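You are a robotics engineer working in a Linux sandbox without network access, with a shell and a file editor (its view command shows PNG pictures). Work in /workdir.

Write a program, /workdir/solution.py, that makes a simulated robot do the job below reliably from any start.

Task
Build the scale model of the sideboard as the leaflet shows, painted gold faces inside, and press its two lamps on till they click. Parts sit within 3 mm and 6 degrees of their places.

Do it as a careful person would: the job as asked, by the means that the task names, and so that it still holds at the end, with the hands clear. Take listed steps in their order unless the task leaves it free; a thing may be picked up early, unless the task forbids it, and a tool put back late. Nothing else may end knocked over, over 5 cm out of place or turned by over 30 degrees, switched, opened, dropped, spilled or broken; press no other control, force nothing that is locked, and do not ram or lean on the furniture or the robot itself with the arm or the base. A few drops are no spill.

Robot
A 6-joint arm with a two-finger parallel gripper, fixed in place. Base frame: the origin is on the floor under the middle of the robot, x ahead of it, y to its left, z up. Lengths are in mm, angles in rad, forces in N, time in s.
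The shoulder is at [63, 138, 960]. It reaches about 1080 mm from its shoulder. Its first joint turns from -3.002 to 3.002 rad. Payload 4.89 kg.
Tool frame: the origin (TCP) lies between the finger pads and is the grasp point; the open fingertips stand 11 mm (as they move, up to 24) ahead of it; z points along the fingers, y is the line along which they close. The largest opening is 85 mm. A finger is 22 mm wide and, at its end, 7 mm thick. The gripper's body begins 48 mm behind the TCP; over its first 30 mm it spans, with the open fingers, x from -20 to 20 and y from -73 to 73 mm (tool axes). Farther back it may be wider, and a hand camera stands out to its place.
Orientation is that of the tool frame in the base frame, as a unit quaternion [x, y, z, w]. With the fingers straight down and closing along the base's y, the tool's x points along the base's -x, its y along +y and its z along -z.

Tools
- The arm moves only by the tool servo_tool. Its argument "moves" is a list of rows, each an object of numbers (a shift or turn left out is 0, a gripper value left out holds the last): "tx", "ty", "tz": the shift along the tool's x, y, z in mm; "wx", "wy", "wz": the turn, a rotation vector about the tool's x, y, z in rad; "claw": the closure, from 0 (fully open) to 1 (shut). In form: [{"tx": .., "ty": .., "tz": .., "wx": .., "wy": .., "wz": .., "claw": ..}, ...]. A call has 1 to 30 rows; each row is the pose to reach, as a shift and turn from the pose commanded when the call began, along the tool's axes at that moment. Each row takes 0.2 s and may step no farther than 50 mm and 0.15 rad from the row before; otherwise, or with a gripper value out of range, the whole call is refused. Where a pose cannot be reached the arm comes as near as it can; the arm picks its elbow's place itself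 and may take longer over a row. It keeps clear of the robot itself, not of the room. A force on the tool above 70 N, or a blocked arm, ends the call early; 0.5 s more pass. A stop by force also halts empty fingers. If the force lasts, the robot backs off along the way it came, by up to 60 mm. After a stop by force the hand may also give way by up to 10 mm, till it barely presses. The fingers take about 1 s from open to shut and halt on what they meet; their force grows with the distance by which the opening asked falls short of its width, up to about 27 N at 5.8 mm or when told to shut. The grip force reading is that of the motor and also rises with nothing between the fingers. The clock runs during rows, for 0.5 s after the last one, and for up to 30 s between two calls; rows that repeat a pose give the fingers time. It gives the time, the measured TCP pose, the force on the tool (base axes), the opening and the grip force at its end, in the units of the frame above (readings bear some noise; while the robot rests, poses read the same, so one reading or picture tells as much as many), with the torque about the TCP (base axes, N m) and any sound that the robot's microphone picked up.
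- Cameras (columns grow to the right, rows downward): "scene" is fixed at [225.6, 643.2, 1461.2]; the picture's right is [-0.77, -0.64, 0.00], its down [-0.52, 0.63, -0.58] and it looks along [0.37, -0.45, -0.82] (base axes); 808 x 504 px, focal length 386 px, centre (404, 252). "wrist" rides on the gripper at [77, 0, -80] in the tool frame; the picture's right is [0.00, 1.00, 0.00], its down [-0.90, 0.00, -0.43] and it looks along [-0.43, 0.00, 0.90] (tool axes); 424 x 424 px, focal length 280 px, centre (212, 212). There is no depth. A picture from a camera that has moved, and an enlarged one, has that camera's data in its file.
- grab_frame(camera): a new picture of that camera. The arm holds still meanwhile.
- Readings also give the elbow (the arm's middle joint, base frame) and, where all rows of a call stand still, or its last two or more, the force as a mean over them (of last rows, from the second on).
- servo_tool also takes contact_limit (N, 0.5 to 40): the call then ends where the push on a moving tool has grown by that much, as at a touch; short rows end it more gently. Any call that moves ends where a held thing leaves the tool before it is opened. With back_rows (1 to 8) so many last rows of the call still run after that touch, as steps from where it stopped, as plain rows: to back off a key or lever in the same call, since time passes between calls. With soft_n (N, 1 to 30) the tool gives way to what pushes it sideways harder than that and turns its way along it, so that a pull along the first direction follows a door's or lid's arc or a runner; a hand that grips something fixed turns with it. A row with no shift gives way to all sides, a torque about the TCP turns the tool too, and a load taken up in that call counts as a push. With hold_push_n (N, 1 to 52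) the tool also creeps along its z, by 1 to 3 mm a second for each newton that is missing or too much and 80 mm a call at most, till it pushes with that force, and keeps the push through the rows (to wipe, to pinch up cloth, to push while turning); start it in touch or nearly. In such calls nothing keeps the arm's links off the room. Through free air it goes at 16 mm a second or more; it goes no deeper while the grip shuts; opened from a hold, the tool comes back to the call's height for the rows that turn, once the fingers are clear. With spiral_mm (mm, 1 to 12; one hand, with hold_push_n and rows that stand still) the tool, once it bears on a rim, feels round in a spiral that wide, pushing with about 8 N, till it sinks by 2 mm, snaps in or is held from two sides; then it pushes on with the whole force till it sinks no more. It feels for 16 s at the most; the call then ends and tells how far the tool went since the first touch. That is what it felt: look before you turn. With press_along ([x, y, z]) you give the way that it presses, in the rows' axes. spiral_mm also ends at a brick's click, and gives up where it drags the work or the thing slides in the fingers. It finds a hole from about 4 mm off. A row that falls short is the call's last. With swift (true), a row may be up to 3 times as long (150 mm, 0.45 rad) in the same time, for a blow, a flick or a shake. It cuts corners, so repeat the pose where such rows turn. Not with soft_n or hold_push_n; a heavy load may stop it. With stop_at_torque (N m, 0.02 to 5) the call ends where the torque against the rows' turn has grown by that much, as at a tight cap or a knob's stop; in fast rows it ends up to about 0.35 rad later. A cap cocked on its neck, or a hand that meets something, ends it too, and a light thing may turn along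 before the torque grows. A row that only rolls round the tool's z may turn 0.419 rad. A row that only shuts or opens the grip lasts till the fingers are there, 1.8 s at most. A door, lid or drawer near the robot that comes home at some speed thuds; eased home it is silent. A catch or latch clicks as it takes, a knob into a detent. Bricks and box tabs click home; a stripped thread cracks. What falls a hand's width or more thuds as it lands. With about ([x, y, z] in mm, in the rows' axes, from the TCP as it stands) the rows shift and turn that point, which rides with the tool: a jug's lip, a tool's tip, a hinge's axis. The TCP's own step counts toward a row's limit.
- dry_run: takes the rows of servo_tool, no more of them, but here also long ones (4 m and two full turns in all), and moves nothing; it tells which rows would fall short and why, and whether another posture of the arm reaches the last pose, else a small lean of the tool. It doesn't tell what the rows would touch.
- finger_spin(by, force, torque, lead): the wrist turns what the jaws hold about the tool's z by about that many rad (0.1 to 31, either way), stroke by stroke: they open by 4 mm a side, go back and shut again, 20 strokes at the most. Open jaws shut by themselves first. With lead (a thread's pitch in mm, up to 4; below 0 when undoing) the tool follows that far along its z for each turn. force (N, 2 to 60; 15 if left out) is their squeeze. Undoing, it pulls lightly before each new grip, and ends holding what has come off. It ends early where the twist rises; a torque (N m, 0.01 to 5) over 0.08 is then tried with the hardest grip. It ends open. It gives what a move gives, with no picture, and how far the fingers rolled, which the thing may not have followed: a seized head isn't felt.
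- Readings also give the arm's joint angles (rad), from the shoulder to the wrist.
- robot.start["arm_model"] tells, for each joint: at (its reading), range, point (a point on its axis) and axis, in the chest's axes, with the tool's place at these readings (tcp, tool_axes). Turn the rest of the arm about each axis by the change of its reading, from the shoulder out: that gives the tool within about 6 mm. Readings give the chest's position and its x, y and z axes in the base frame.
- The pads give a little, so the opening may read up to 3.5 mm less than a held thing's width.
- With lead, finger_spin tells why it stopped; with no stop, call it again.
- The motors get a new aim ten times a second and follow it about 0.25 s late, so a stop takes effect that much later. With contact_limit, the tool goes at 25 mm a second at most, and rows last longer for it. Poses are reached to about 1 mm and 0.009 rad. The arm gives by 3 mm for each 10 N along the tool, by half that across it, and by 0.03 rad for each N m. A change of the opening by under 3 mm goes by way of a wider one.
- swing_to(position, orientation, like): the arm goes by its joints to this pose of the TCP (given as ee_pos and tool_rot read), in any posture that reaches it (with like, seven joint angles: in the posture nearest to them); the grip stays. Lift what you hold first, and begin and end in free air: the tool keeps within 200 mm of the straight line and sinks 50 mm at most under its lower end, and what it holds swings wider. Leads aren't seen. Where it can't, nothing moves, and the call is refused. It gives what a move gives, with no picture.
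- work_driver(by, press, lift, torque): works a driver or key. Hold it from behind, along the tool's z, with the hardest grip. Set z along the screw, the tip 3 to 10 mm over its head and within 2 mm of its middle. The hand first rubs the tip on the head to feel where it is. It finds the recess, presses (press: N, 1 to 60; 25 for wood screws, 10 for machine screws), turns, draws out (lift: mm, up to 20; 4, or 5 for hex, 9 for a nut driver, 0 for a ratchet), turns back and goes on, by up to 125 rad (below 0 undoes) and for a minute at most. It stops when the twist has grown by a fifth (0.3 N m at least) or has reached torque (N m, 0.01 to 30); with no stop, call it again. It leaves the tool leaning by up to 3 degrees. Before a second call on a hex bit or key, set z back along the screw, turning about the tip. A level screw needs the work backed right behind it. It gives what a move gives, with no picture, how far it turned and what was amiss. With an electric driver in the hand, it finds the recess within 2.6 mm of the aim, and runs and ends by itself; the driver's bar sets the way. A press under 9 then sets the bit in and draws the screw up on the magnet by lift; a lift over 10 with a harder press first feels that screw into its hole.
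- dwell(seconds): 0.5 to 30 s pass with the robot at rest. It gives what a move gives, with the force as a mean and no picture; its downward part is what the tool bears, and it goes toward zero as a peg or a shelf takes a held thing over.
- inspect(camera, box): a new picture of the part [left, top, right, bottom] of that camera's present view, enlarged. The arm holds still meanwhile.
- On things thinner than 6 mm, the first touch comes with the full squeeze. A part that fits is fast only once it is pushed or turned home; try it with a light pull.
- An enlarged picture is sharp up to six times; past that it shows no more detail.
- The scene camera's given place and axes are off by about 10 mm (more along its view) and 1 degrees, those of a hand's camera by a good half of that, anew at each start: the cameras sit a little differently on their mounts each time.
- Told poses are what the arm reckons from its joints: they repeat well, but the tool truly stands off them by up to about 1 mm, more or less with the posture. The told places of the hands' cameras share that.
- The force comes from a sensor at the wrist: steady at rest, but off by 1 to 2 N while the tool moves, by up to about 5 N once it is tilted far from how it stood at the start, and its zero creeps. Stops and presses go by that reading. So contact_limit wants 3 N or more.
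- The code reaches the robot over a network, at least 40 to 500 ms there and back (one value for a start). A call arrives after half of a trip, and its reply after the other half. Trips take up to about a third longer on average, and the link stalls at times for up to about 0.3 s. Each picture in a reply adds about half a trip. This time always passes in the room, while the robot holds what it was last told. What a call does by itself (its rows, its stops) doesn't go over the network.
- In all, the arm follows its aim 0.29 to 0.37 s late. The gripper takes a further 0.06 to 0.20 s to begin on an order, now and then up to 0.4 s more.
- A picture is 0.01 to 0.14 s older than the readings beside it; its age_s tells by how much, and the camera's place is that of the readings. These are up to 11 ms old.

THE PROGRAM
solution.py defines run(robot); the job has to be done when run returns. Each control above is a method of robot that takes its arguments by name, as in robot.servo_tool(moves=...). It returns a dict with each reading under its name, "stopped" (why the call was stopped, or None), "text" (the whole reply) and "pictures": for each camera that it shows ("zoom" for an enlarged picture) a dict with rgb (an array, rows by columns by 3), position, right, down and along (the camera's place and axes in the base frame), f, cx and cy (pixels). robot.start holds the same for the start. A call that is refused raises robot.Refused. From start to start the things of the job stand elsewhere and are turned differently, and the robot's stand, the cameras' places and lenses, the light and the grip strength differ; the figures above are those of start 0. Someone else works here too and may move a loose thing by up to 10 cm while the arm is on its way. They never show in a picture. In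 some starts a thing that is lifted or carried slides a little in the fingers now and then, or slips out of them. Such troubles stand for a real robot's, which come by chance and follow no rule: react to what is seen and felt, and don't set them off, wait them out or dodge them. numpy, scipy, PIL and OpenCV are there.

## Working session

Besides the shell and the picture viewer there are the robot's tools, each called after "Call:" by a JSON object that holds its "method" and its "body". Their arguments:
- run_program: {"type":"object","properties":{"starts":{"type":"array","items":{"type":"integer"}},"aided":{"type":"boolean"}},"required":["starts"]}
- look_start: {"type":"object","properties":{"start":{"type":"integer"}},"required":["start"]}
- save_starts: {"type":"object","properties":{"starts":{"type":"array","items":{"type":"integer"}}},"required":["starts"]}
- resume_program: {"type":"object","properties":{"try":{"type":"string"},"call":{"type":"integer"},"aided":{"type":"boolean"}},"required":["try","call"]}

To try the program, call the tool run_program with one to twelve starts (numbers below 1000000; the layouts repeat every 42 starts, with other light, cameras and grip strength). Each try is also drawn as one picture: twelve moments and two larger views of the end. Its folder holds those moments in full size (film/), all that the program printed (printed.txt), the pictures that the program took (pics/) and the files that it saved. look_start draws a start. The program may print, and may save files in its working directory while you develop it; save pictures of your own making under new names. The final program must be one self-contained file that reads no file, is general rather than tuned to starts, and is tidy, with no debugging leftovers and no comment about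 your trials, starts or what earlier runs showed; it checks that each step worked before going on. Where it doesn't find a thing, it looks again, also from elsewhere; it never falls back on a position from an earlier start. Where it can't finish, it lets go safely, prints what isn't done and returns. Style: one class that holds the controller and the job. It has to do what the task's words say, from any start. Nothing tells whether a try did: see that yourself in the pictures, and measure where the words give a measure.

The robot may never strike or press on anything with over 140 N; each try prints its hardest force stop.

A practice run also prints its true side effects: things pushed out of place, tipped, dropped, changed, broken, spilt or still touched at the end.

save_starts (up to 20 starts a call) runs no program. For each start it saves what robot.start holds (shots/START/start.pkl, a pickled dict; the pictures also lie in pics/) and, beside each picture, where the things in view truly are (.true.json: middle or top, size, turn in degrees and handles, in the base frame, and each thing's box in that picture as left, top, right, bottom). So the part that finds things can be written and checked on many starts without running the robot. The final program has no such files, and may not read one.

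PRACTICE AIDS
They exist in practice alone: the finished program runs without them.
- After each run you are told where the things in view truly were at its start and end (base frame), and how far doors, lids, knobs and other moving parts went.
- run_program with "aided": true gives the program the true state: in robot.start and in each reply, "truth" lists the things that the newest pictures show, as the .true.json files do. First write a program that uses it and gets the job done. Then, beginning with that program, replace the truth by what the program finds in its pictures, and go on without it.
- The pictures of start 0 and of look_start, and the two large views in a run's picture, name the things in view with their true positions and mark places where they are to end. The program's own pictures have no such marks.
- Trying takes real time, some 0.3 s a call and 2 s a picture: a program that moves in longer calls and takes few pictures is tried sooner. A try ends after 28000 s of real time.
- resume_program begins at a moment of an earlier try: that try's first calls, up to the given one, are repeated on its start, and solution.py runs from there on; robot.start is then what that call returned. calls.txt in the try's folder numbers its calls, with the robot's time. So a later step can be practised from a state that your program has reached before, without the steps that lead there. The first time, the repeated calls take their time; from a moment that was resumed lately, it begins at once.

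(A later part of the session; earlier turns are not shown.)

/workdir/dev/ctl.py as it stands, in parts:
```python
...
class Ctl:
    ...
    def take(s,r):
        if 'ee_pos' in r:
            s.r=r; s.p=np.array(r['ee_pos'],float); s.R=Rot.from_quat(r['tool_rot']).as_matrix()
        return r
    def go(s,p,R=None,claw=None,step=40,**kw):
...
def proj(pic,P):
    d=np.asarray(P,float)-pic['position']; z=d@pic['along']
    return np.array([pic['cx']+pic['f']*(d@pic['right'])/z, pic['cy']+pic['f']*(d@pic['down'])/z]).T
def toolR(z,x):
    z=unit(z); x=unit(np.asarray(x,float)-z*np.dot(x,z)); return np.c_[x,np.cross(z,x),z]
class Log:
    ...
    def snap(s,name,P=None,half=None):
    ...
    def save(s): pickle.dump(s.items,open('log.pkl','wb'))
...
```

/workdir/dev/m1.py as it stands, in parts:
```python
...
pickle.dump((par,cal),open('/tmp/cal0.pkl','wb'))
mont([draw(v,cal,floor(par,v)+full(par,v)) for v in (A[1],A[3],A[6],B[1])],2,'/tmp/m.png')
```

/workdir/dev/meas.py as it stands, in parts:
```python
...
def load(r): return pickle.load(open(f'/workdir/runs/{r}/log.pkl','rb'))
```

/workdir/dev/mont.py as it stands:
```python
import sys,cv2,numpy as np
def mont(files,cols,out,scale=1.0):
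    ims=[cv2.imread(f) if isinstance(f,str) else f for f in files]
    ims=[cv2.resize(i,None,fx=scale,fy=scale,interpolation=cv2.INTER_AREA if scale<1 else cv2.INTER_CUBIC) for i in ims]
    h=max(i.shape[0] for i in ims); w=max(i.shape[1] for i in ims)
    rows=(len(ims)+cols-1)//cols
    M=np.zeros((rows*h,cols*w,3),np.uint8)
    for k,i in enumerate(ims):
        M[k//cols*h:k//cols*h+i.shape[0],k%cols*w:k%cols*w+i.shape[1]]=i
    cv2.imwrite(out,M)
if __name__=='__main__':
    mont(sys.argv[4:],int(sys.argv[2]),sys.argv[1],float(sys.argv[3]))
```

Call:
{"method": "run_program", "body": {"starts": [0]}}

```text
start 0: the program ran to its end; ended at 50 s after 35 calls; force stops 0; side effects: none; picture: runs/007_start0/film.png
truly, at the start (base frame, mm): model end panel middle [861.0, 313.0, 782.0], turned 45.0 degrees; model end panel middle [949.0, 224.0, 782.0], turned -135.0 degrees; model divider middle [813.0, 355.0, 747.0], turned -136.0 degrees; model shelf middle [786.0, 212.0, 757.0], turned 41.0 degrees; model shelf middle [849.0, 148.0, 757.0], turned 45.0 degrees; long model panel middle [732.0, 506.0, 782.0], turned -45.0 degrees; left-hand model door middle [470.0, 625.0, 782.0], turned -45.0 degrees; left-hand model door middle [480.0, 728.0, 782.0], turned -45.0 degrees; right-hand model door middle [399.0, 696.0, 782.0], turned -45.0 degrees; right-hand model door middle [547.0, 660.0, 782.0], turned -45.0 degrees; model top middle [586.0, 254.0, 751.0], turned -45.0 degrees; model lamp middle [390.0, 470.0, 784.0], turned 8.0 degrees; model lamp middle [455.0, 518.0, 784.0], turned 138.0 degrees; model base middle [640.0, 414.0, 766.0], turned -45.0 degrees
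truly, at the end (base frame, mm): model end panel middle [861.0, 313.0, 782.0], turned 45.0 degrees; model end panel middle [949.0, 224.0, 782.0], turned -135.0 degrees; model divider middle [813.0, 355.0, 747.0], turned -136.0 degrees; model shelf middle [786.0, 212.0, 757.0], turned 41.0 degrees; model shelf middle [849.0, 148.0, 757.0], turned 45.0 degrees; long model panel middle [732.0, 506.0, 782.0], turned -45.0 degrees; left-hand model door middle [470.0, 625.0, 782.0], turned -45.0 degrees; left-hand model door middle [480.0, 728.0, 782.0], turned -45.0 degrees; right-hand model door middle [399.0, 696.0, 782.0], turned -45.0 degrees; right-hand model door middle [547.0, 660.0, 782.0], turned -45.0 degrees; model top middle [586.0, 254.0, 751.0], turned -45.0 degrees; model lamp middle [390.0, 470.0, 784.0], turned 8.0 degrees; model lamp middle [455.0, 518.0, 784.0], turned 138.0 degrees; model base middle [640.0, 414.0, 766.0], turned -45.0 degrees; leaflet middle [804.0, 630.0, 873.0], turned -42.0 degrees
big t 2.5 err [-0.4  0.5 -0.2] rot mrad [-0.77  1.85  0.49] F [0.4, -0.2, 0.2] w 85.3 0.1 None
big t 3.7 err [ 0.2 -0.4 -0.3] rot mrad [2.93 3.38 0.49] F [-0.2, 0.0, 0.2] w 85.3 0.0 None
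big t 5.0 err [-0.4  0.2  0.7] rot mrad [-4.78 -4.14  0.49] F [-0.2, 0.2, 0.0] w 85.3 0.1 None
big t 6.2 err [-0.2  0.   0.3] rot mrad [1.08 2.61 0.49] F [0.0, -0.1, 0.2] w 85.3 0.0 None
dwell t 8.1 err [-0.2 -0.1  0.3] rot mrad [1.08 2.61 0.49] F [0.4, 0.0, -0.1] w 85.3 0.0 None
ty 0.3 [-0.    0.14  0.  ]
ty 0.3 [0. 0. 0.]
ty 0.3 [-0.07 -0.07 -0.  ]
ty -0.3 [0.07 0.07 0.  ]
ty -0.3 [ 0.   -0.14 -0.  ]
ty -0.3 [-0.07  0.07  0.  ]
ty 1 [0. 0. 0.]
ty -1 [ 0.07 -0.07 -0.  ]
ty 3 [-0.43  2.54  0.21]
ty -3 [ 0.21 -3.04 -0.01]
wz 0.003 [0. 0. 0.]
wz 0.003 [-1.85 -0.78  8.91]
wz -0.003 [0. 0. 0.]
wz -0.003 [-0.    0.02 -7.07]
wz 0.01 [-0.   -0.01  6.31]
wz -0.01 [ 0.    0.02 -8.16]
pose t 33.0 err [-0.08  0.25 -0.4 ] rot mrad [ 1.51 -5.1  -3.15] F [-0.6, -2.0, -0.1] w 85.3 0.1 None
claw 0.2 35.3 68.5 0.1
claw 0.4 36.9 51.2 0.1
claw 0.6 39.2 34.4 0.2
claw 0.8 40.8 17.2 0.1
claw 0.9 43.1 8.4 0.1
claw 1.0 44.7 0.0 21.6
pose t 48.8 err [ 0.02 -0.05  0.4 ] rot mrad [2.76 1.57 0.45] F [-0.4, -1.8, -0.2] w 0.0 21.3 None
```

```bash
cd /workdir/dev; cat > m3.py <<'EOF'
from meas import *
A=load('007_start0'); out=[]
for v in A:
    if v['name']=='closed': continue
    pic=v['pic']; im=np.ascontiguousarray((np.clip((pic['rgb'][...,::-1]/255.)**0.6,0,1)*255).astype(np.uint8))
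    ax=0 if v['name']=='side' else 1
    # rectify on the tool plane
    a,z=np.meshgrid(np.arange(-130,130,.33),np.arange(-200,40,.33))
    P=v['p']+a[...,None]*v['R'][:,ax]+z[...,None]*v['R'][:,2]
    x=proj(pic,P.reshape(-1,3)).reshape(a.shape+(2,)).astype(np.float32)
    r=cv2.remap(im,x[...,0],x[...,1],cv2.INTER_LINEAR)
    for k in range(-120,130,20):
        X=int((k+130)/.33); cv2.line(r,(X,0),(X,r.shape[0]),(0,200,255),1) if k%40==0 else None; cv2.putText(r,str(k),(X,12),0,.4,(0,0,255))
    for k in range(-200,40,20):
        Y=int((k+200)/.33); cv2.line(r,(0,Y),(r.shape[1],Y),(0,200,255),1) if k%40==0 else None; cv2.putText(r,str(k),(0,Y),0,.4,(0,0,255))
    out.append(r)
mont(out,2,'/tmp/m.png')
EOF
python3 m3.py
```

```text
(no output)
```

View /tmp/m.png

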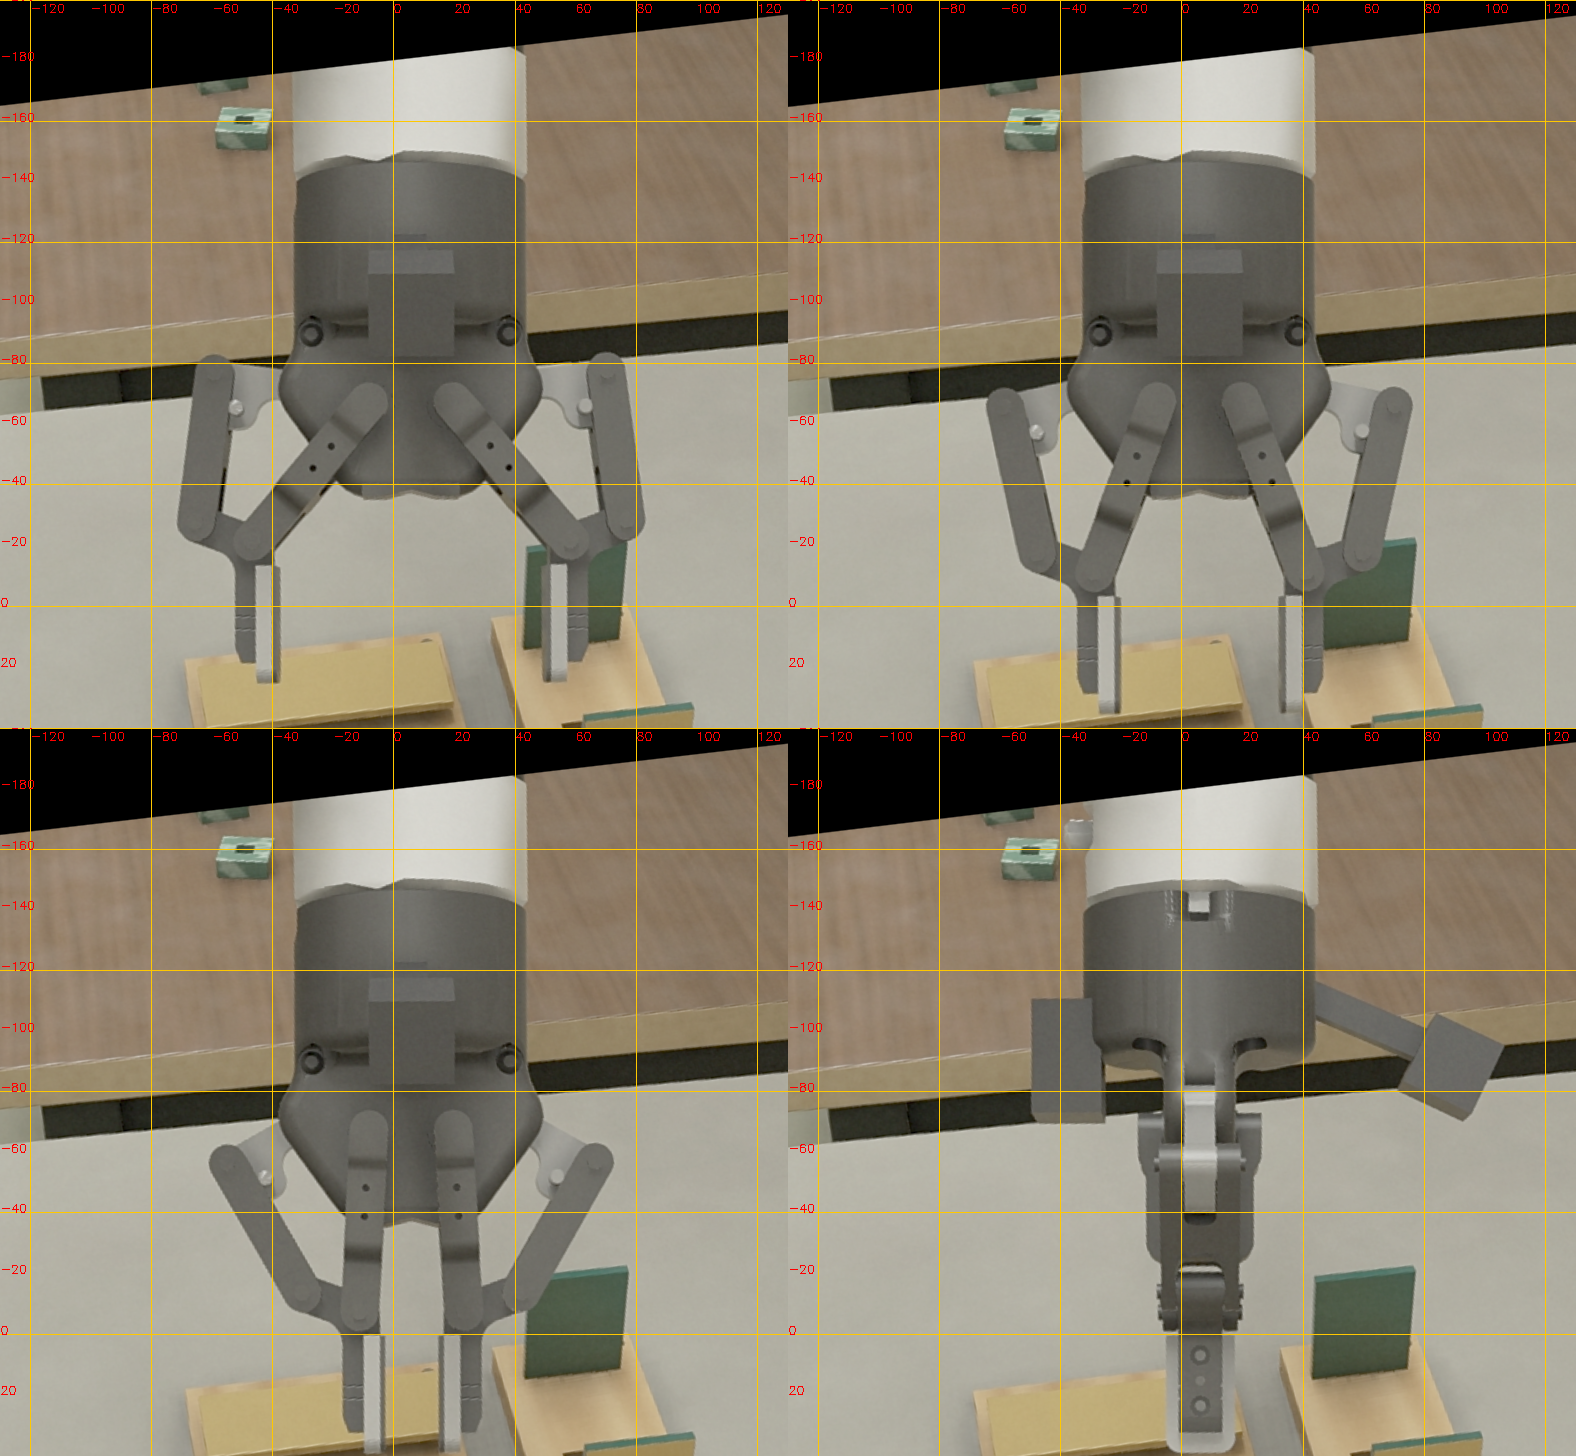

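```bash
cd /workdir
cat > dev/e5.py <<'EOF'
def run(robot):
    np.set_printoptions(precision=2,suppress=True)
    c=Ctl(robot); L=Log(c)
    O=np.array([639.5,412.6,740.])
    def W(u,v,z): return O+U*u+V*v+Z*z
    def tip(w): return 11+np.sqrt(57.5**2-(w/2-5.7)**2)-44
    def rep(tag): d=c.p-O; print(tag,'t',c.r['t'],np.array([d@U,d@V,d[2]]),'F',c.r['force'],c.r['wrist_torque'],'w',c.r['width'],c.r['grip_force'],c.r['stopped'],[l for l in c.r['text'].split('\n') if l.split(':')[0] not in ('t','ee_pos','tool_rot','force','wrist_torque','width','grip_force','joint angles','elbow','chest position','chest axes')])
    def claw(w): c.take(robot.servo_tool(moves=[{'claw':float(np.clip(1-w/85.3,0,1))}]))
    def hand(name,z=40,half=45): L.snap(name,c.p+c.R[:,2]*z,half)
    def job(name,src,dst,R,w,depth,wopen,R2=None,hover=16):
        R2=R if R2 is None else R2
        off=-R[:,2]*(tip(w)-depth); off2=-R2[:,2]*(tip(w)-depth)
        c.go(src+off+Z*110,R,claw=1-wopen/85.3); c.go(src+off+Z*35,R); L.snap(name+'_pre')
        c.go(src+off,R,contact_limit=6); rep(name+' down')
        claw(0); rep('grip'); hand(name+'_grip')
        c.go(src+off+Z*20,R,step=7); rep('lift'); c.go(np.r_[c.p[:2],740+235],R)
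        c.go(np.r_[(dst+off2)[:2],740+235],R2); c.go(dst+off2+Z*(hover+15),R2); c.go(dst+off2+Z*hover,R2); rep('hover')
        L.snap(name+'_hover'); hand(name+'_hover')
        c.go(dst+off2-Z*2,R2,contact_limit=6); rep('in')
        c.take(robot.dwell(seconds=0.5)); rep('dwell')
        claw(w+12); rep('open'); c.go(c.p+Z*70,R2)
    Rv=toolR(-Z*np.cos(.3)+V*np.sin(.3),-V); Ru=toolR(-Z,-U)
    job('end',W(228,85,78),W(125.4,0,114),Rv,5,22,25)
    job('end2',W(353,85,78),W(-125.4,0,114),Rv,5,22,25)
    job('long',W(20,130,78),W(20,27.4,114),Ru,5,22,25)
    job('door',W(-270,30,78),W(-96.3,-27.4,114),Ru,5,22,25)
    job('top',W(74.6,-150.3,14),W(0,0,119),Ru,60,4.5,78)
    job('lamp',W(-204,-57,84),W(-93,0,119+84),toolR(-Z,-V),44,22,70)
    L.snap('end'); L.save()
EOF
cat dev/ctl.py dev/e5.py > solution.py
```

```text
(no output)
```

Call:
{"method": "run_program", "body": {"starts": [0]}}

```text
start 0: the program ran to its end; ended at 156 s after 103 calls; force stops 0; side effects: none; picture: runs/008_start0/film.png
truly, at the start (base frame, mm): model end panel middle [861.0, 313.0, 782.0], turned 45.0 degrees; model end panel middle [949.0, 224.0, 782.0], turned -135.0 degrees; model divider middle [813.0, 355.0, 747.0], turned -136.0 degrees; model shelf middle [786.0, 212.0, 757.0], turned 41.0 degrees; model shelf middle [849.0, 148.0, 757.0], turned 45.0 degrees; long model panel middle [732.0, 506.0, 782.0], turned -45.0 degrees; left-hand model door middle [470.0, 625.0, 782.0], turned -45.0 degrees; left-hand model door middle [480.0, 728.0, 782.0], turned -45.0 degrees; right-hand model door middle [399.0, 696.0, 782.0], turned -45.0 degrees; right-hand model door middle [547.0, 660.0, 782.0], turned -45.0 degrees; model top middle [586.0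, 254.0, 751.0], turned -45.0 degrees; model lamp middle [390.0, 470.0, 784.0], turned 8.0 degrees; model lamp middle [455.0, 518.0, 784.0], turned 138.0 degrees; model base middle [640.0, 414.0, 766.0], turned -45.0 degrees
truly, at the end (base frame, mm): model end panel middle [727.0, 327.0, 818.0], turned 45.0 degrees; model end panel middle [553.0, 501.0, 818.0], turned -135.0 degrees; model divider middle [813.0, 355.0, 747.0], turned -136.0 degrees; model shelf middle [786.0, 212.0, 757.0], turned 41.0 degrees; model shelf middle [849.0, 148.0, 757.0], turned 45.0 degrees; long model panel middle [699.0, 468.0, 758.0], turned -42.0 degrees; left-hand model door middle [552.0, 461.0, 818.0], turned -45.0 degrees; left-hand model door middle [480.0, 728.0, 782.0], turned -45.0 degrees; right-hand model door middle [399.0, 696.0, 782.0], turned -45.0 degrees; right-hand model door middle [547.0, 660.0, 782.0], turned -45.0 degrees; model top middle [640.0, 413.0, 856.0], turned -45.0 degrees; model lamp middle [390.0, 470.0, 784.0], turned 8.0 degrees; model lamp middle [597.0, 646.0, 762.0], turned -171.0 degrees; model base middle [640.0, 414.0, 766.0], turned -45.0 degrees; leaflet middle [804.0, 630.0, 873.0], turned -42.0 degrees
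F [0.0, -0.5, -1.3] [0.03, -0.01, 0.0] w 60.1 26.0 None ["joints allow a turn about the tool's z of: [1.92, -4.014]"]
hover t 121.8 [  0.64  -0.35 149.5 ] F [0.1, -0.1, -0.5] [-0.02, 0.02, 0.01] w 60.1 26.3 None ["joints allow a turn about the tool's z of: [1.745, -4.189]"]
in t 124.8 [  0.49   0.21 140.1 ] F [0.4, 0.0, -1.1] [-0.03, 0.07, 0.0] w 60.1 26.8 stopped in row 1: the force on the tool changed by as much as was asked; the commanded pose now lies on the row's line, as far along as the tool got ["joints allow a turn about the tool's z of: [1.745, -4.189]", "stopped in row 1: the force on the tool changed by as much as was asked; the commanded pose now lies on the row's line, as far along as the tool got"]
dwell t 126.2 [  0.42   0.28 140.1 ] F [-0.1, 0.1, -1.4] [-0.02, 0.01, 0.0] w 60.1 26.6 None ['mean force: [-0.17, -0.05, -1.39]']
open t 127.8 [  0.42   0.28 140.8 ] F [0.0, -0.2, -0.3] [-0.01, 0.01, -0.01] w 72.5 0.2 None ['mean force: [-0.14, -0.08, -0.51]', "joints allow a turn about the tool's z of: [1.745, -4.189]"]
lamp down t 137.2 [-203.72  -57.2    84.  ] F [-0.2, 0.2, 0.4] [-0.07, -0.02, 0.0] w 69.5 0.1 None ["joints allow a turn about the tool's z of: [3.142, -2.967]"]
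grip t 139.8 [-203.65  -57.13   84.2 ] F [-0.2, -0.4, 0.1] [0.03, -0.02, -0.01] w 44.1 26.6 None ['mean force: [-0.14, -0.18, 0.42]', "joints allow a turn about the tool's z of: [3.142, -2.967]"]
lift t 142.0 [-204.21  -56.99  104.3 ] F [0.0, -0.2, -0.1] [-0.02, 0.01, -0.01] w 44.1 26.7 None ["joints allow a turn about the tool's z of: [3.142, -2.967]"]
hover t 148.2 [-93.27  -0.07 218.7 ] F [-0.3, 0.1, -0.1] [-0.05, -0.04, 0.01] w 44.1 26.5 None ["joints allow a turn about the tool's z of: [3.142, -2.793]"]
in t 151.1 [-93.34   0.14 211.2 ] F [-0.5, 0.1, 1.7] [-0.03, -0.08, -0.01] w 44.1 26.3 stopped in row 1: the force on the tool changed by as much as was asked; the commanded pose now lies on the row's line, as far along as the tool got ["joints allow a turn about the tool's z of: [3.142, -2.793]", "stopped in row 1: the force on the tool changed by as much as was asked; the commanded pose now lies on the row's line, as far along as the tool got"]
dwell t 152.4 [-93.34   0.14 211.3 ] F [-0.7, -0.2, 1.1] [-0.01, -0.07, -0.01] w 44.1 26.8 None ['mean force: [-0.51, -0.01, 1.09]']
open t 154.1 [-93.34   0.14 211.3 ] F [-0.5, -0.1, 0.5] [-0.03, -0.03, -0.01] w 55.6 0.1 None ['mean force: [-0.52, -0.15, 0.68]', "joints allow a turn about the tool's z of: [3.142, -2.793]"]
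```

```bash
cd /workdir; sed -e 's/"joints allow[^"]*"//; s/stopped in row 1: the force[^"]*got/STOP/g' runs/008_start0/printed.txt | cut -c1-210 | head -36; python3 dev/mont.py /tmp/m.png 6 0.75 runs/008_start0/v*.png
```

```text
end down t 7.4 [228.25  84.29  80.3 ] F [-0.3, 1.2, -0.7] [-0.15, -0.08, -0.03] w 25.2 0.1 None []
grip t 9.3 [228.54  84.29  80.3 ] F [0.7, -0.1, -0.6] [-0.18, -0.14, -0.01] w 4.8 23.7 None ['mean force: [-0.07, 0.46, -0.61]', ]
lift t 11.7 [227.62  84.36 100.7 ] F [-0.6, 0.6, -1.4] [-0.04, -0.13, -0.01] w 4.8 23.8 None []
hover t 18.5 [125.94  -0.35 132.3 ] F [-0.5, 1.1, -0.6] [-0.16, -0.09, -0.03] w 4.8 24.3 None []
in t 21.7 [124.73  -1.13 116.2 ] F [-0.1, 0.7, -0.1] [-0.03, -0.18, 0.01] w 4.8 24.2 STOP [, "STOP"]
dwell t 23.1 [124.8   -1.06 116.2 ] F [-0.3, 0.4, -0.2] [0.0, -0.14, 0.02] w 4.8 24.1 None ['mean force: [-0.3, 0.75, -0.3]']
open t 24.7 [124.8   -1.06 116.2 ] F [-0.7, 0.6, -0.4] [-0.08, -0.13, 0.01] w 16.8 0.0 None ['mean force: [-0.49, 0.58, -0.5]', ]
end2 down t 33.1 [352.56  84.43  80.  ] F [-0.2, 1.1, -0.9] [-0.14, -0.09, -0.01] w 24.8 0.0 None []
grip t 35.0 [351.29  84.43  80.  ] F [-2.6, 3.1, -0.2] [-0.01, -0.02, -0.02] w 5.2 24.1 None ['mean force: [-1.63, 2.05, -0.47]', ]
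lift t 37.2 [354.68  84.   100.2 ] F [-0.6, 0.8, -1.3] [-0.1, -0.13, -0.04] w 4.8 24.5 None []
hover t 45.6 [-124.8    -0.64  131.9 ] F [-0.5, 0.7, -0.7] [-0.08, -0.12, -0.01] w 4.8 24.1 None []
in t 48.8 [-126.08   -0.49  116.2 ] F [-0.6, 1.0, -0.2] [-0.15, -0.14, -0.04] w 4.8 24.9 STOP [, "STOP"]
dwell t 50.2 [-126.08   -0.49  116.2 ] F [-0.8, 0.7, -0.6] [-0.1, -0.13, -0.04] w 4.8 24.2 None ['mean force: [-0.86, 0.76, -0.42]']
open t 51.6 [-126.08   -0.49  116.1 ] F [-0.9, 0.8, -0.7] [-0.09, -0.16, -0.04] w 16.8 0.1 None ['mean force: [-0.91, 0.8, -0.47]', ]
long down t 61.0 [ 19.73 130.89  80.7 ] F [0.4, -0.3, 0.1] [0.03, 0.08, 0.01] w 24.8 0.0 None []
grip t 62.6 [ 19.66 130.96  80.6 ] F [0.5, 0.2, 0.1] [0.08, 0.09, 0.03] w 4.8 24.3 None ['mean force: [0.26, -0.1, 0.31]', ]
lift t 64.9 [ 19.94 129.68 100.7 ] F [-0.2, 0.1, -0.9] [-0.02, -0.04, 0.0] w 4.8 24.7 None []
hover t 71.3 [ 20.86  27.65 136.  ] F [0.7, 0.6, 29.2] [-0.04, -0.01, -0.02] w 4.8 24.7 None []
in t 73.9 [ 20.86  28.35 135.7 ] F [-0.4, 0.3, 3.5] [-0.08, -0.06, 0.02] w 4.8 25.0 STOP [, "STOP"]
dwell t 75.3 [ 21.    28.78 135.7 ] F [-0.3, 0.2, 3.5] [-0.09, -0.04, 0.01] w 4.8 25.0 None ['mean force: [-0.15, -0.03, 3.48]']
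open t 77.0 [ 20.79  28.99 134.7 ] F [0.2, 0.5, 0.1] [-0.08, 0.03, 0.0] w 16.8 0.1 None ['mean force: [0.03, 0.06, 1.59]', ]
door down t 85.6 [-270.11   29.84   80.1 ] F [0.0, 0.2, 0.3] [-0.02, 0.0, 0.0] w 24.8 0.1 None []
grip t 87.2 [-270.19   30.19   80.3 ] F [1.4, 1.0, -0.1] [0.06, -0.01, 0.0] w 4.8 23.9 None ['mean force: [0.69, 0.62, 0.33]', ]
lift t 89.5 [-269.12   29.84   99.9 ] F [-0.4, -0.5, -0.7] [0.06, -0.06, 0.0] w 4.8 24.4 None []
hover t 96.6 [-96.1  -27.37 131.5 ] F [-0.3, -0.2, 0.2] [0.0, -0.04, 0.01] w 4.8 24.3 None []
in t 99.4 [-95.81 -27.37 125.7 ] F [0.7, -0.2, 1.4] [0.06, 0.06, -0.01] w 4.8 24.2 STOP [, "STOP"]
dwell t 100.8 [-95.81 -27.37 125.7 ] F [0.5, -0.1, 1.2] [-0.01, 0.1, -0.01] w 4.8 24.4 None ['mean force: [0.28, -0.11, 0.98]']
open t 102.2 [-95.81 -27.37 125.6 ] F [0.5, -0.1, 0.5] [-0.01, 0.07, 0.0] w 16.8 0.1 None ['mean force: [0.26, -0.08, 0.69]', ]
top down t 110.5 [  74.81 -150.47   28.6 ] F [-0.2, 0.0, 0.4] [-0.02, -0.01, 0.0] w 77.7 0.1 None []
grip t 112.8 [  74.81 -150.47   28.9 ] F [-0.5, 0.2, 1.0] [0.05, 0.05, 0.04] w 60.1 26.8 None ['mean force: [-0.16, 0.1, 0.75]', ]
lift t 115.0 [  74.46 -150.4    47.9 ] F [0.0, -0.5, -1.3] [0.03, -0.01, 0.0] w 60.1 26.0 None []
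hover t 121.8 [  0.64  -0.35 149.5 ] F [0.1, -0.1, -0.5] [-0.02, 0.02, 0.01] w 60.1 26.3 None []
in t 124.8 [  0.49   0.21 140.1 ] F [0.4, 0.0, -1.1] [-0.03, 0.07, 0.0] w 60.1 26.8 STOP [, "STOP"]
dwell t 126.2 [  0.42   0.28 140.1 ] F [-0.1, 0.1, -1.4] [-0.02, 0.01, 0.0] w 60.1 26.6 None ['mean force: [-0.17, -0.05, -1.39]']
open t 127.8 [  0.42   0.28 140.8 ] F [0.0, -0.2, -0.3] [-0.01, 0.01, -0.01] w 72.5 0.2 None ['mean force: [-0.14, -0.08, -0.51]', ]
lamp down t 137.2 [-203.72  -57.2    84.  ] F [-0.2, 0.2, 0.4] [-0.07, -0.02, 0.0] w 69.5 0.1 None []
```

View /tmp/m.png

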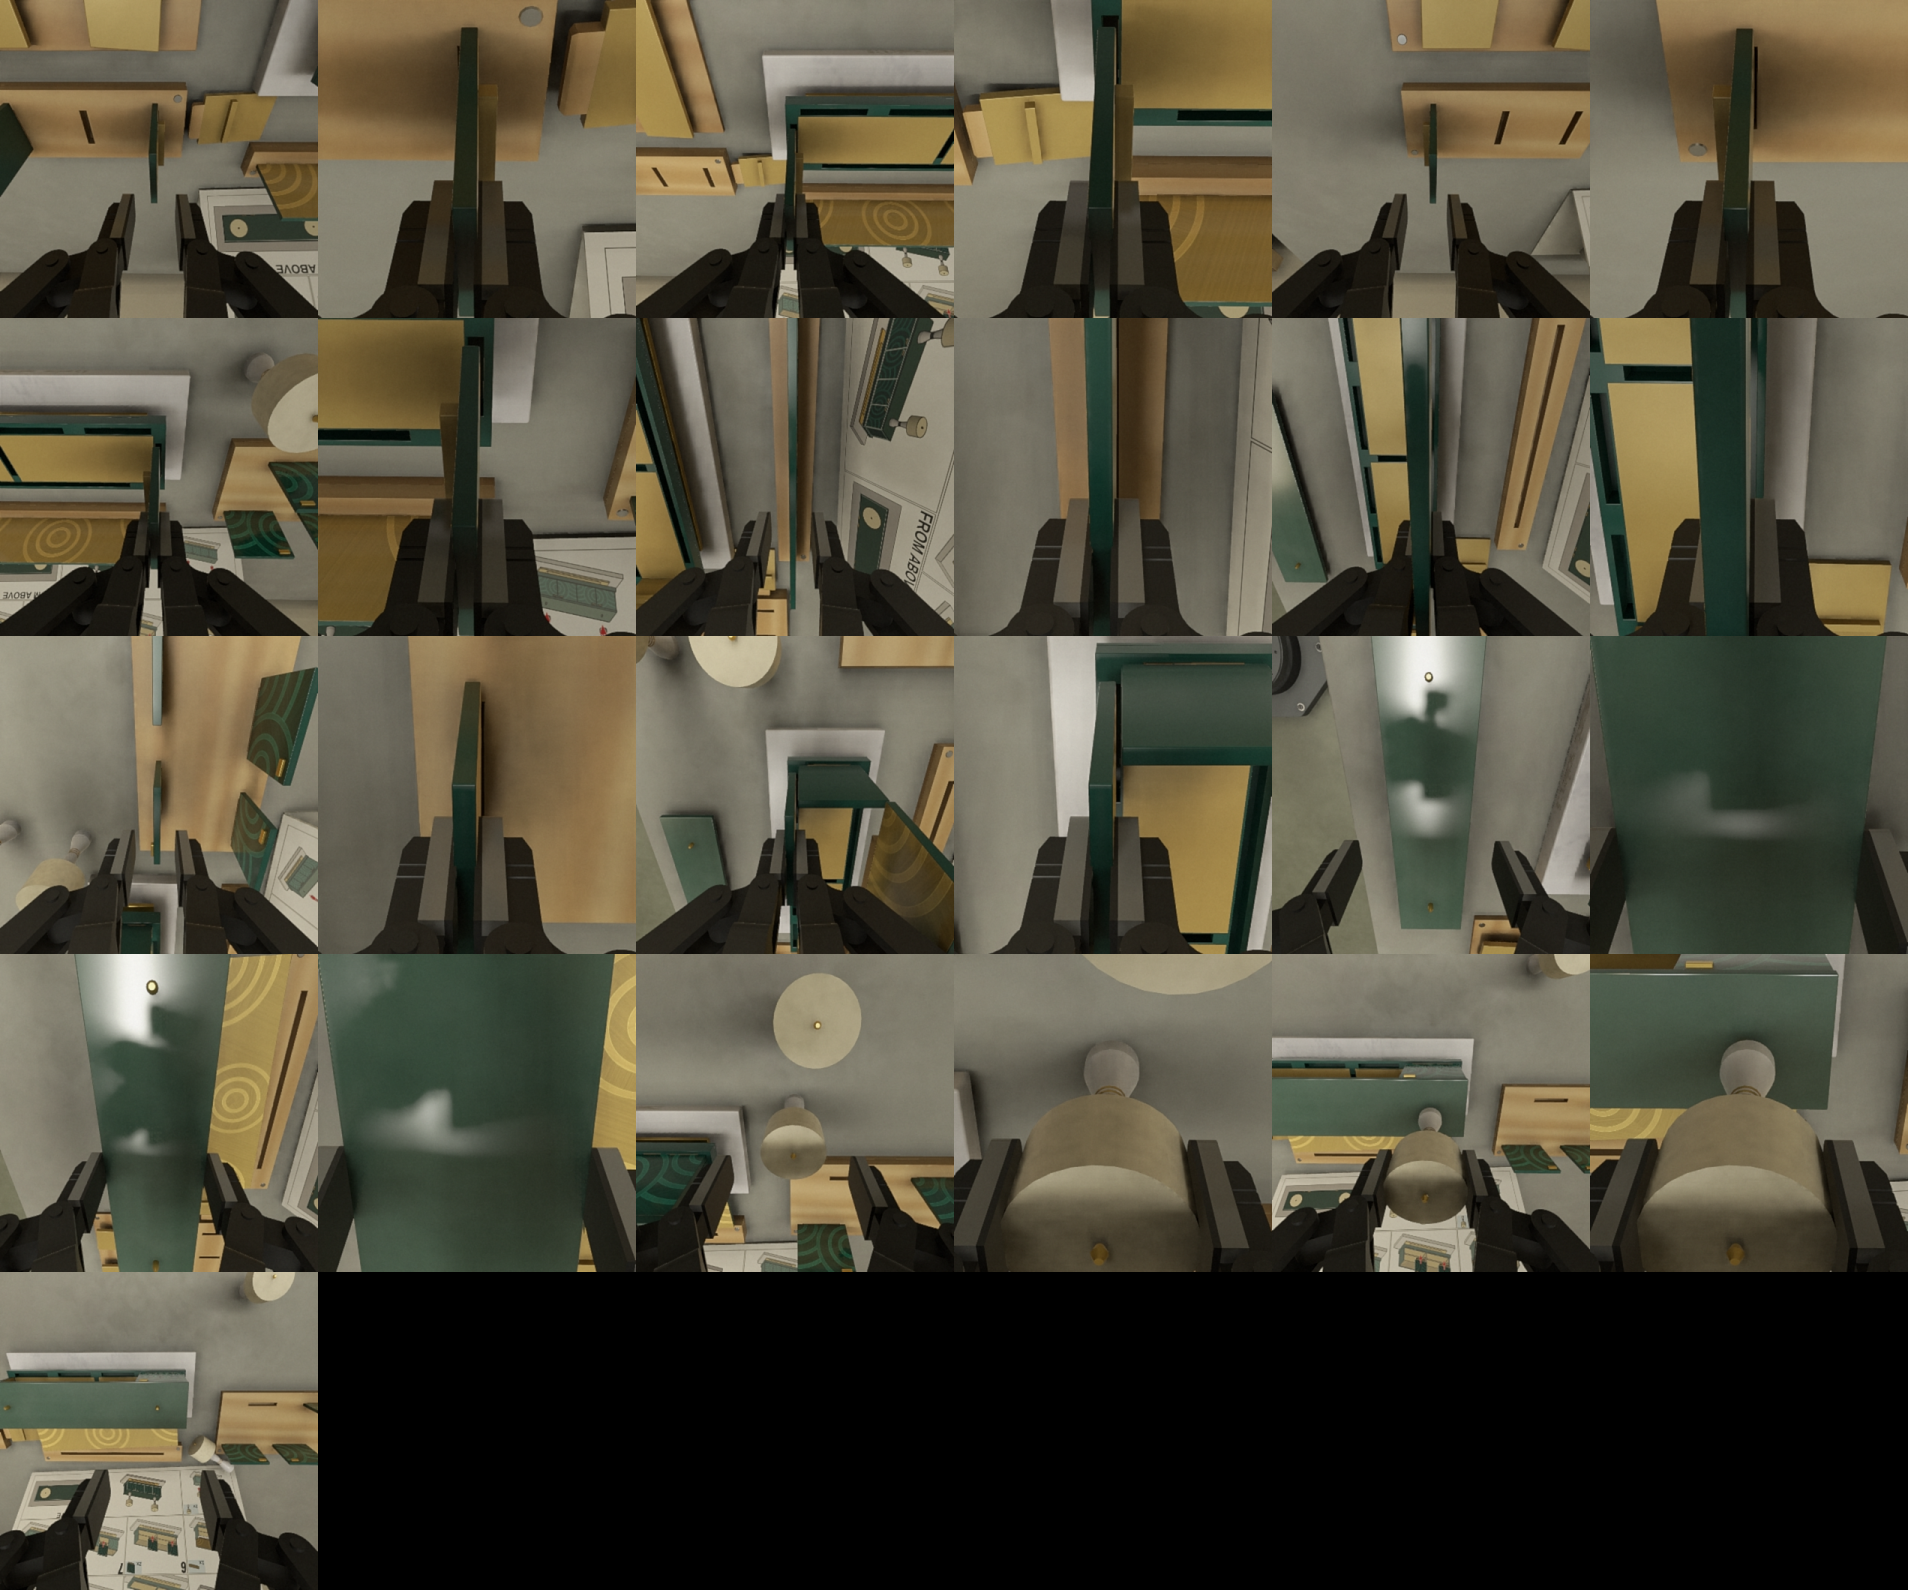

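```bash
cd /workdir
cat > dev/e6.py <<'EOF'
def run(robot):
    np.set_printoptions(precision=2,suppress=True,linewidth=160)
    c=Ctl(robot); rng=np.random.default_rng(0)
    st={'p':c.p.copy(),'R':c.R.copy()}; log=[]
    def mv(tag,ps,Rs=None,**kw):
        rows=[]
        Rs=Rs or [st['R']]*len(ps)
        for p,R in zip(ps,Rs):
            rows.append(dict(zip(('tx','ty','tz','wx','wy','wz'),map(float,np.r_[st['R'].T@(p-st['p']),Rot.from_matrix(st['R'].T@R).as_rotvec()]))))
        c.take(robot.servo_tool(moves=rows,**kw)); st['p']=ps[-1].copy(); st['R']=Rs[-1]
        print(tag,'err',c.p-st['p'],'rot',1000*Rot.from_matrix(c.R@st['R'].T).as_rotvec(),c.r['t'])
        log.append((tag,st['p'],st['R'],c.p,c.R,c.r['joint angles']))
    def line(d,n): return [st['p']+np.array(d,float)*i/n for i in range(1,n+1)]
    for d in ([30,0,0],[-30,0,0],[0,30,0],[0,-30,0],[0,0,30],[0,0,-30]): mv(f'{d}',line(d,1))
    for d in ([30,0,0],[-30,0,0],[0,30,0],[0,-30,0],[0,0,30],[0,0,-30]): mv(f'{d} slow',line(d,6))
    for d in ([30,0,0],[-30,0,0],[0,30,0],[0,-30,0]): mv(f'{d} rep',line(d,1)*4)
    for i in range(10): mv('y+0.4',line([0,.4,0],1))
    for i in range(10): mv('y-0.4',line([0,-.4,0],1))
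    for i in range(3):
        mv('y+20',line([0,20,0],1)); mv('down10',line([0,0,-10],1),contact_limit=10); mv('y-20',line([0,-20,0],1)); mv('down10',line([0,0,-10],1),contact_limit=10)
    for i in range(6): mv('down4,y+.4',line([0,.4,-4],1))
    for i in range(6): mv('up4,x+.4',line([.4,0,4],1))
    for w in ([0,0,.1],[0,0,-.1],[.1,0,0],[-.1,0,0],[0,.1,0],[0,-.1,0]):
        mv(f'rot{w}',[st['p']],[Rot.from_rotvec(w).as_matrix()@st['R']]); mv('  down',line([0,0,-8],1))
    pickle.dump(log,open('log.pkl','wb'))
EOF
cat dev/ctl.py dev/e6.py > solution.py
```

```text
(no output)
```

Call:
{"method": "run_program", "body": {"starts": [0]}}

```text
start 0: the program ran to its end; ended at 99 s after 72 calls; force stops 0; side effects: none; picture: runs/009_start0/film.png
truly, at the start (base frame, mm): model end panel middle [861.0, 313.0, 782.0], turned 45.0 degrees; model end panel middle [949.0, 224.0, 782.0], turned -135.0 degrees; model divider middle [813.0, 355.0, 747.0], turned -136.0 degrees; model shelf middle [786.0, 212.0, 757.0], turned 41.0 degrees; model shelf middle [849.0, 148.0, 757.0], turned 45.0 degrees; long model panel middle [732.0, 506.0, 782.0], turned -45.0 degrees; left-hand model door middle [470.0, 625.0, 782.0], turned -45.0 degrees; left-hand model door middle [480.0, 728.0, 782.0], turned -45.0 degrees; right-hand model door middle [399.0, 696.0, 782.0], turned -45.0 degrees; right-hand model door middle [547.0, 660.0, 782.0], turned -45.0 degrees; model top middle [586.0, 254.0, 751.0], turned -45.0 degrees; model lamp middle [390.0, 470.0, 784.0], turned 8.0 degrees; model lamp middle [455.0, 518.0, 784.0], turned 138.0 degrees; model base middle [640.0, 414.0, 766.0], turned -45.0 degrees
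truly, at the end (base frame, mm): model end panel middle [861.0, 313.0, 782.0], turned 45.0 degrees; model end panel middle [949.0, 224.0, 782.0], turned -135.0 degrees; model divider middle [813.0, 355.0, 747.0], turned -136.0 degrees; model shelf middle [786.0, 212.0, 757.0], turned 41.0 degrees; model shelf middle [849.0, 148.0, 757.0], turned 45.0 degrees; long model panel middle [732.0, 506.0, 782.0], turned -45.0 degrees; left-hand model door middle [470.0, 625.0, 782.0], turned -45.0 degrees; left-hand model door middle [480.0, 728.0, 782.0], turned -45.0 degrees; right-hand model door middle [399.0, 696.0, 782.0], turned -45.0 degrees; right-hand model door middle [547.0, 660.0, 782.0], turned -45.0 degrees; model top middle [586.0, 254.0, 751.0], turned -45.0 degrees; model lamp middle [390.0, 470.0, 784.0], turned 8.0 degrees; model lamp middle [455.0, 518.0, 784.0], turned 138.0 degrees; model base middle [640.0, 414.0, 766.0], turned -45.0 degrees
.3  0.1] rot [0. 0. 0.] 36.9
y+0.4 err [-0.1  0.2  0. ] rot [0. 0. 0.] 38.2
y+0.4 err [ 0.1 -0.4  0. ] rot [0. 0. 0.] 39.4
y+0.4 err [ 0.2  0.5 -0.1] rot [-0.  0.  2.] 40.7
y-0.4 err [0.2 0.6 0. ] rot [0. 0. 0.] 41.9
y-0.4 err [0.6 0.1 0.2] rot [0. 0. 0.] 43.2
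y-0.4 err [ 0.1 -0.2 -0.1] rot [0. 0. 0.] 44.4
y-0.4 err [0.1 0.2 0. ] rot [0. 0. 0.] 45.7
y-0.4 err [ 0.5 -0.   0.1] rot [0. 0. 0.] 46.9
y-0.4 err [0.5 0.3 0.1] rot [0. 0. 0.] 48.2
y-0.4 err [-0.3  0.2 -0.1] rot [0. 0. 0.] 49.4
y-0.4 err [-0.2  0.6 -0.1] rot [0. 0. 0.] 50.7
y-0.4 err [0.5 0.2 0.2] rot [0. 0. 0.] 51.9
y-0.4 err [-0.4 -0.   0. ] rot [0. 0. 0.] 53.2
y+20 err [0.1 0.1 0.2] rot [-2.  0. -0.] 54.4
down10 err [0.4 0.2 0.2] rot [ 0.  2. -0.] 55.9
y-20 err [ 0.  -0.   0.1] rot [2. 0. 2.] 57.1
down10 err [-0.4 -0.2 -0.1] rot [ 0.  2. -0.] 58.5
y+20 err [0.1 0.1 0.2] rot [-2.  0. -0.] 59.8
down10 err [0.1 0.3 0.2] rot [ 0.  2. -0.] 61.3
y-20 err [0.4 0.5 0.4] rot [2. 0. 2.] 62.5
down10 err [-0.6 -0.4  0.4] rot [0. 0. 0.] 64.0
y+20 err [ 0.3 -0.1 -0.2] rot [-2.  2. -0.] 65.2
down10 err [ 0.3  0.  -0.1] rot [0. 0. 0.] 66.6
y-20 err [-0.4 -0.  -0.2] rot [2. 0. 2.] 67.9
down10 err [-0.5 -0.   0.3] rot [0. 0. 0.] 69.3
down4,y+.4 err [0.5 0.2 0.3] rot [0. 0. 0.] 70.6
down4,y+.4 err [ 0.5 -0.2  0.1] rot [ 0.  2. -0.] 71.8
down4,y+.4 err [-0.2  0.2  0.2] rot [0. 0. 0.] 73.1
down4,y+.4 err [-0.1 -0.2  0.2] rot [0. 0. 0.] 74.3
down4,y+.4 err [ 0.7 -0.   0. ] rot [ 0.  2. -0.] 75.6
down4,y+.4 err [ 0.7 -0.4 -0.1] rot [0. 0. 0.] 76.8
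up4,x+.4 err [ 0.  -0.5  0. ] rot [0. 0. 0.] 78.1
up4,x+.4 err [0.4 0.2 0.1] rot [0. 0. 0.] 79.3
up4,x+.4 err [ 0.  -0.   0.2] rot [0. 0. 0.] 80.6
up4,x+.4 err [ 0.2 -0.8  0.4] rot [0. 0. 0.] 81.8
up4,x+.4 err [0.6 0.3 0. ] rot [0. 0. 0.] 83.1
up4,x+.4 err [-0.3  0.2  0.1] rot [0. 0. 0.] 84.3
rot[0, 0, 0.1] err [-0.3  0.2  0.2] rot [-0.11  0.09  2.01] 85.6
  down err [-0.1  0.1  0. ] rot [-0.21  2.09  2.01] 86.8
rot[0, 0, -0.1] err [-0.1  0.1  0.2] rot [ 0. -0. -2.] 88.0
  down err [-0.1  0.1  0.1] rot [ 0.  2. -2.] 89.3
rot[0.1, 0, 0] err [0.7 0.1 0.4] rot [ 0.02 -1.91 -2.  ] 90.5
  down err [-0.2 -0.5 -0.1] rot [ 0.02 -1.91 -2.  ] 91.8
rot[-0.1, 0, 0] err [ 0.5 -0.5  0. ] rot [ 0. -0. -4.] 93.0
  down err [-0.3  0.3 -0.1] rot [ 0.  2. -4.] 94.3
rot[0, 0.1, 0] err [-0.1 -0.4  0. ] rot [ 1.89 -1.98 -2.19] 95.6
  down err [-0.3 -0.4 -0.4] rot [ 1.89  0.02 -2.19] 96.8
rot[0, -0.1, 0] err [ 0.  -0.1 -0.2] rot [ 0. -0. -4.] 98.0
  down err [ 0.2 -0.  -0.2] rot [ 0. -0. -4.] 99.3
```

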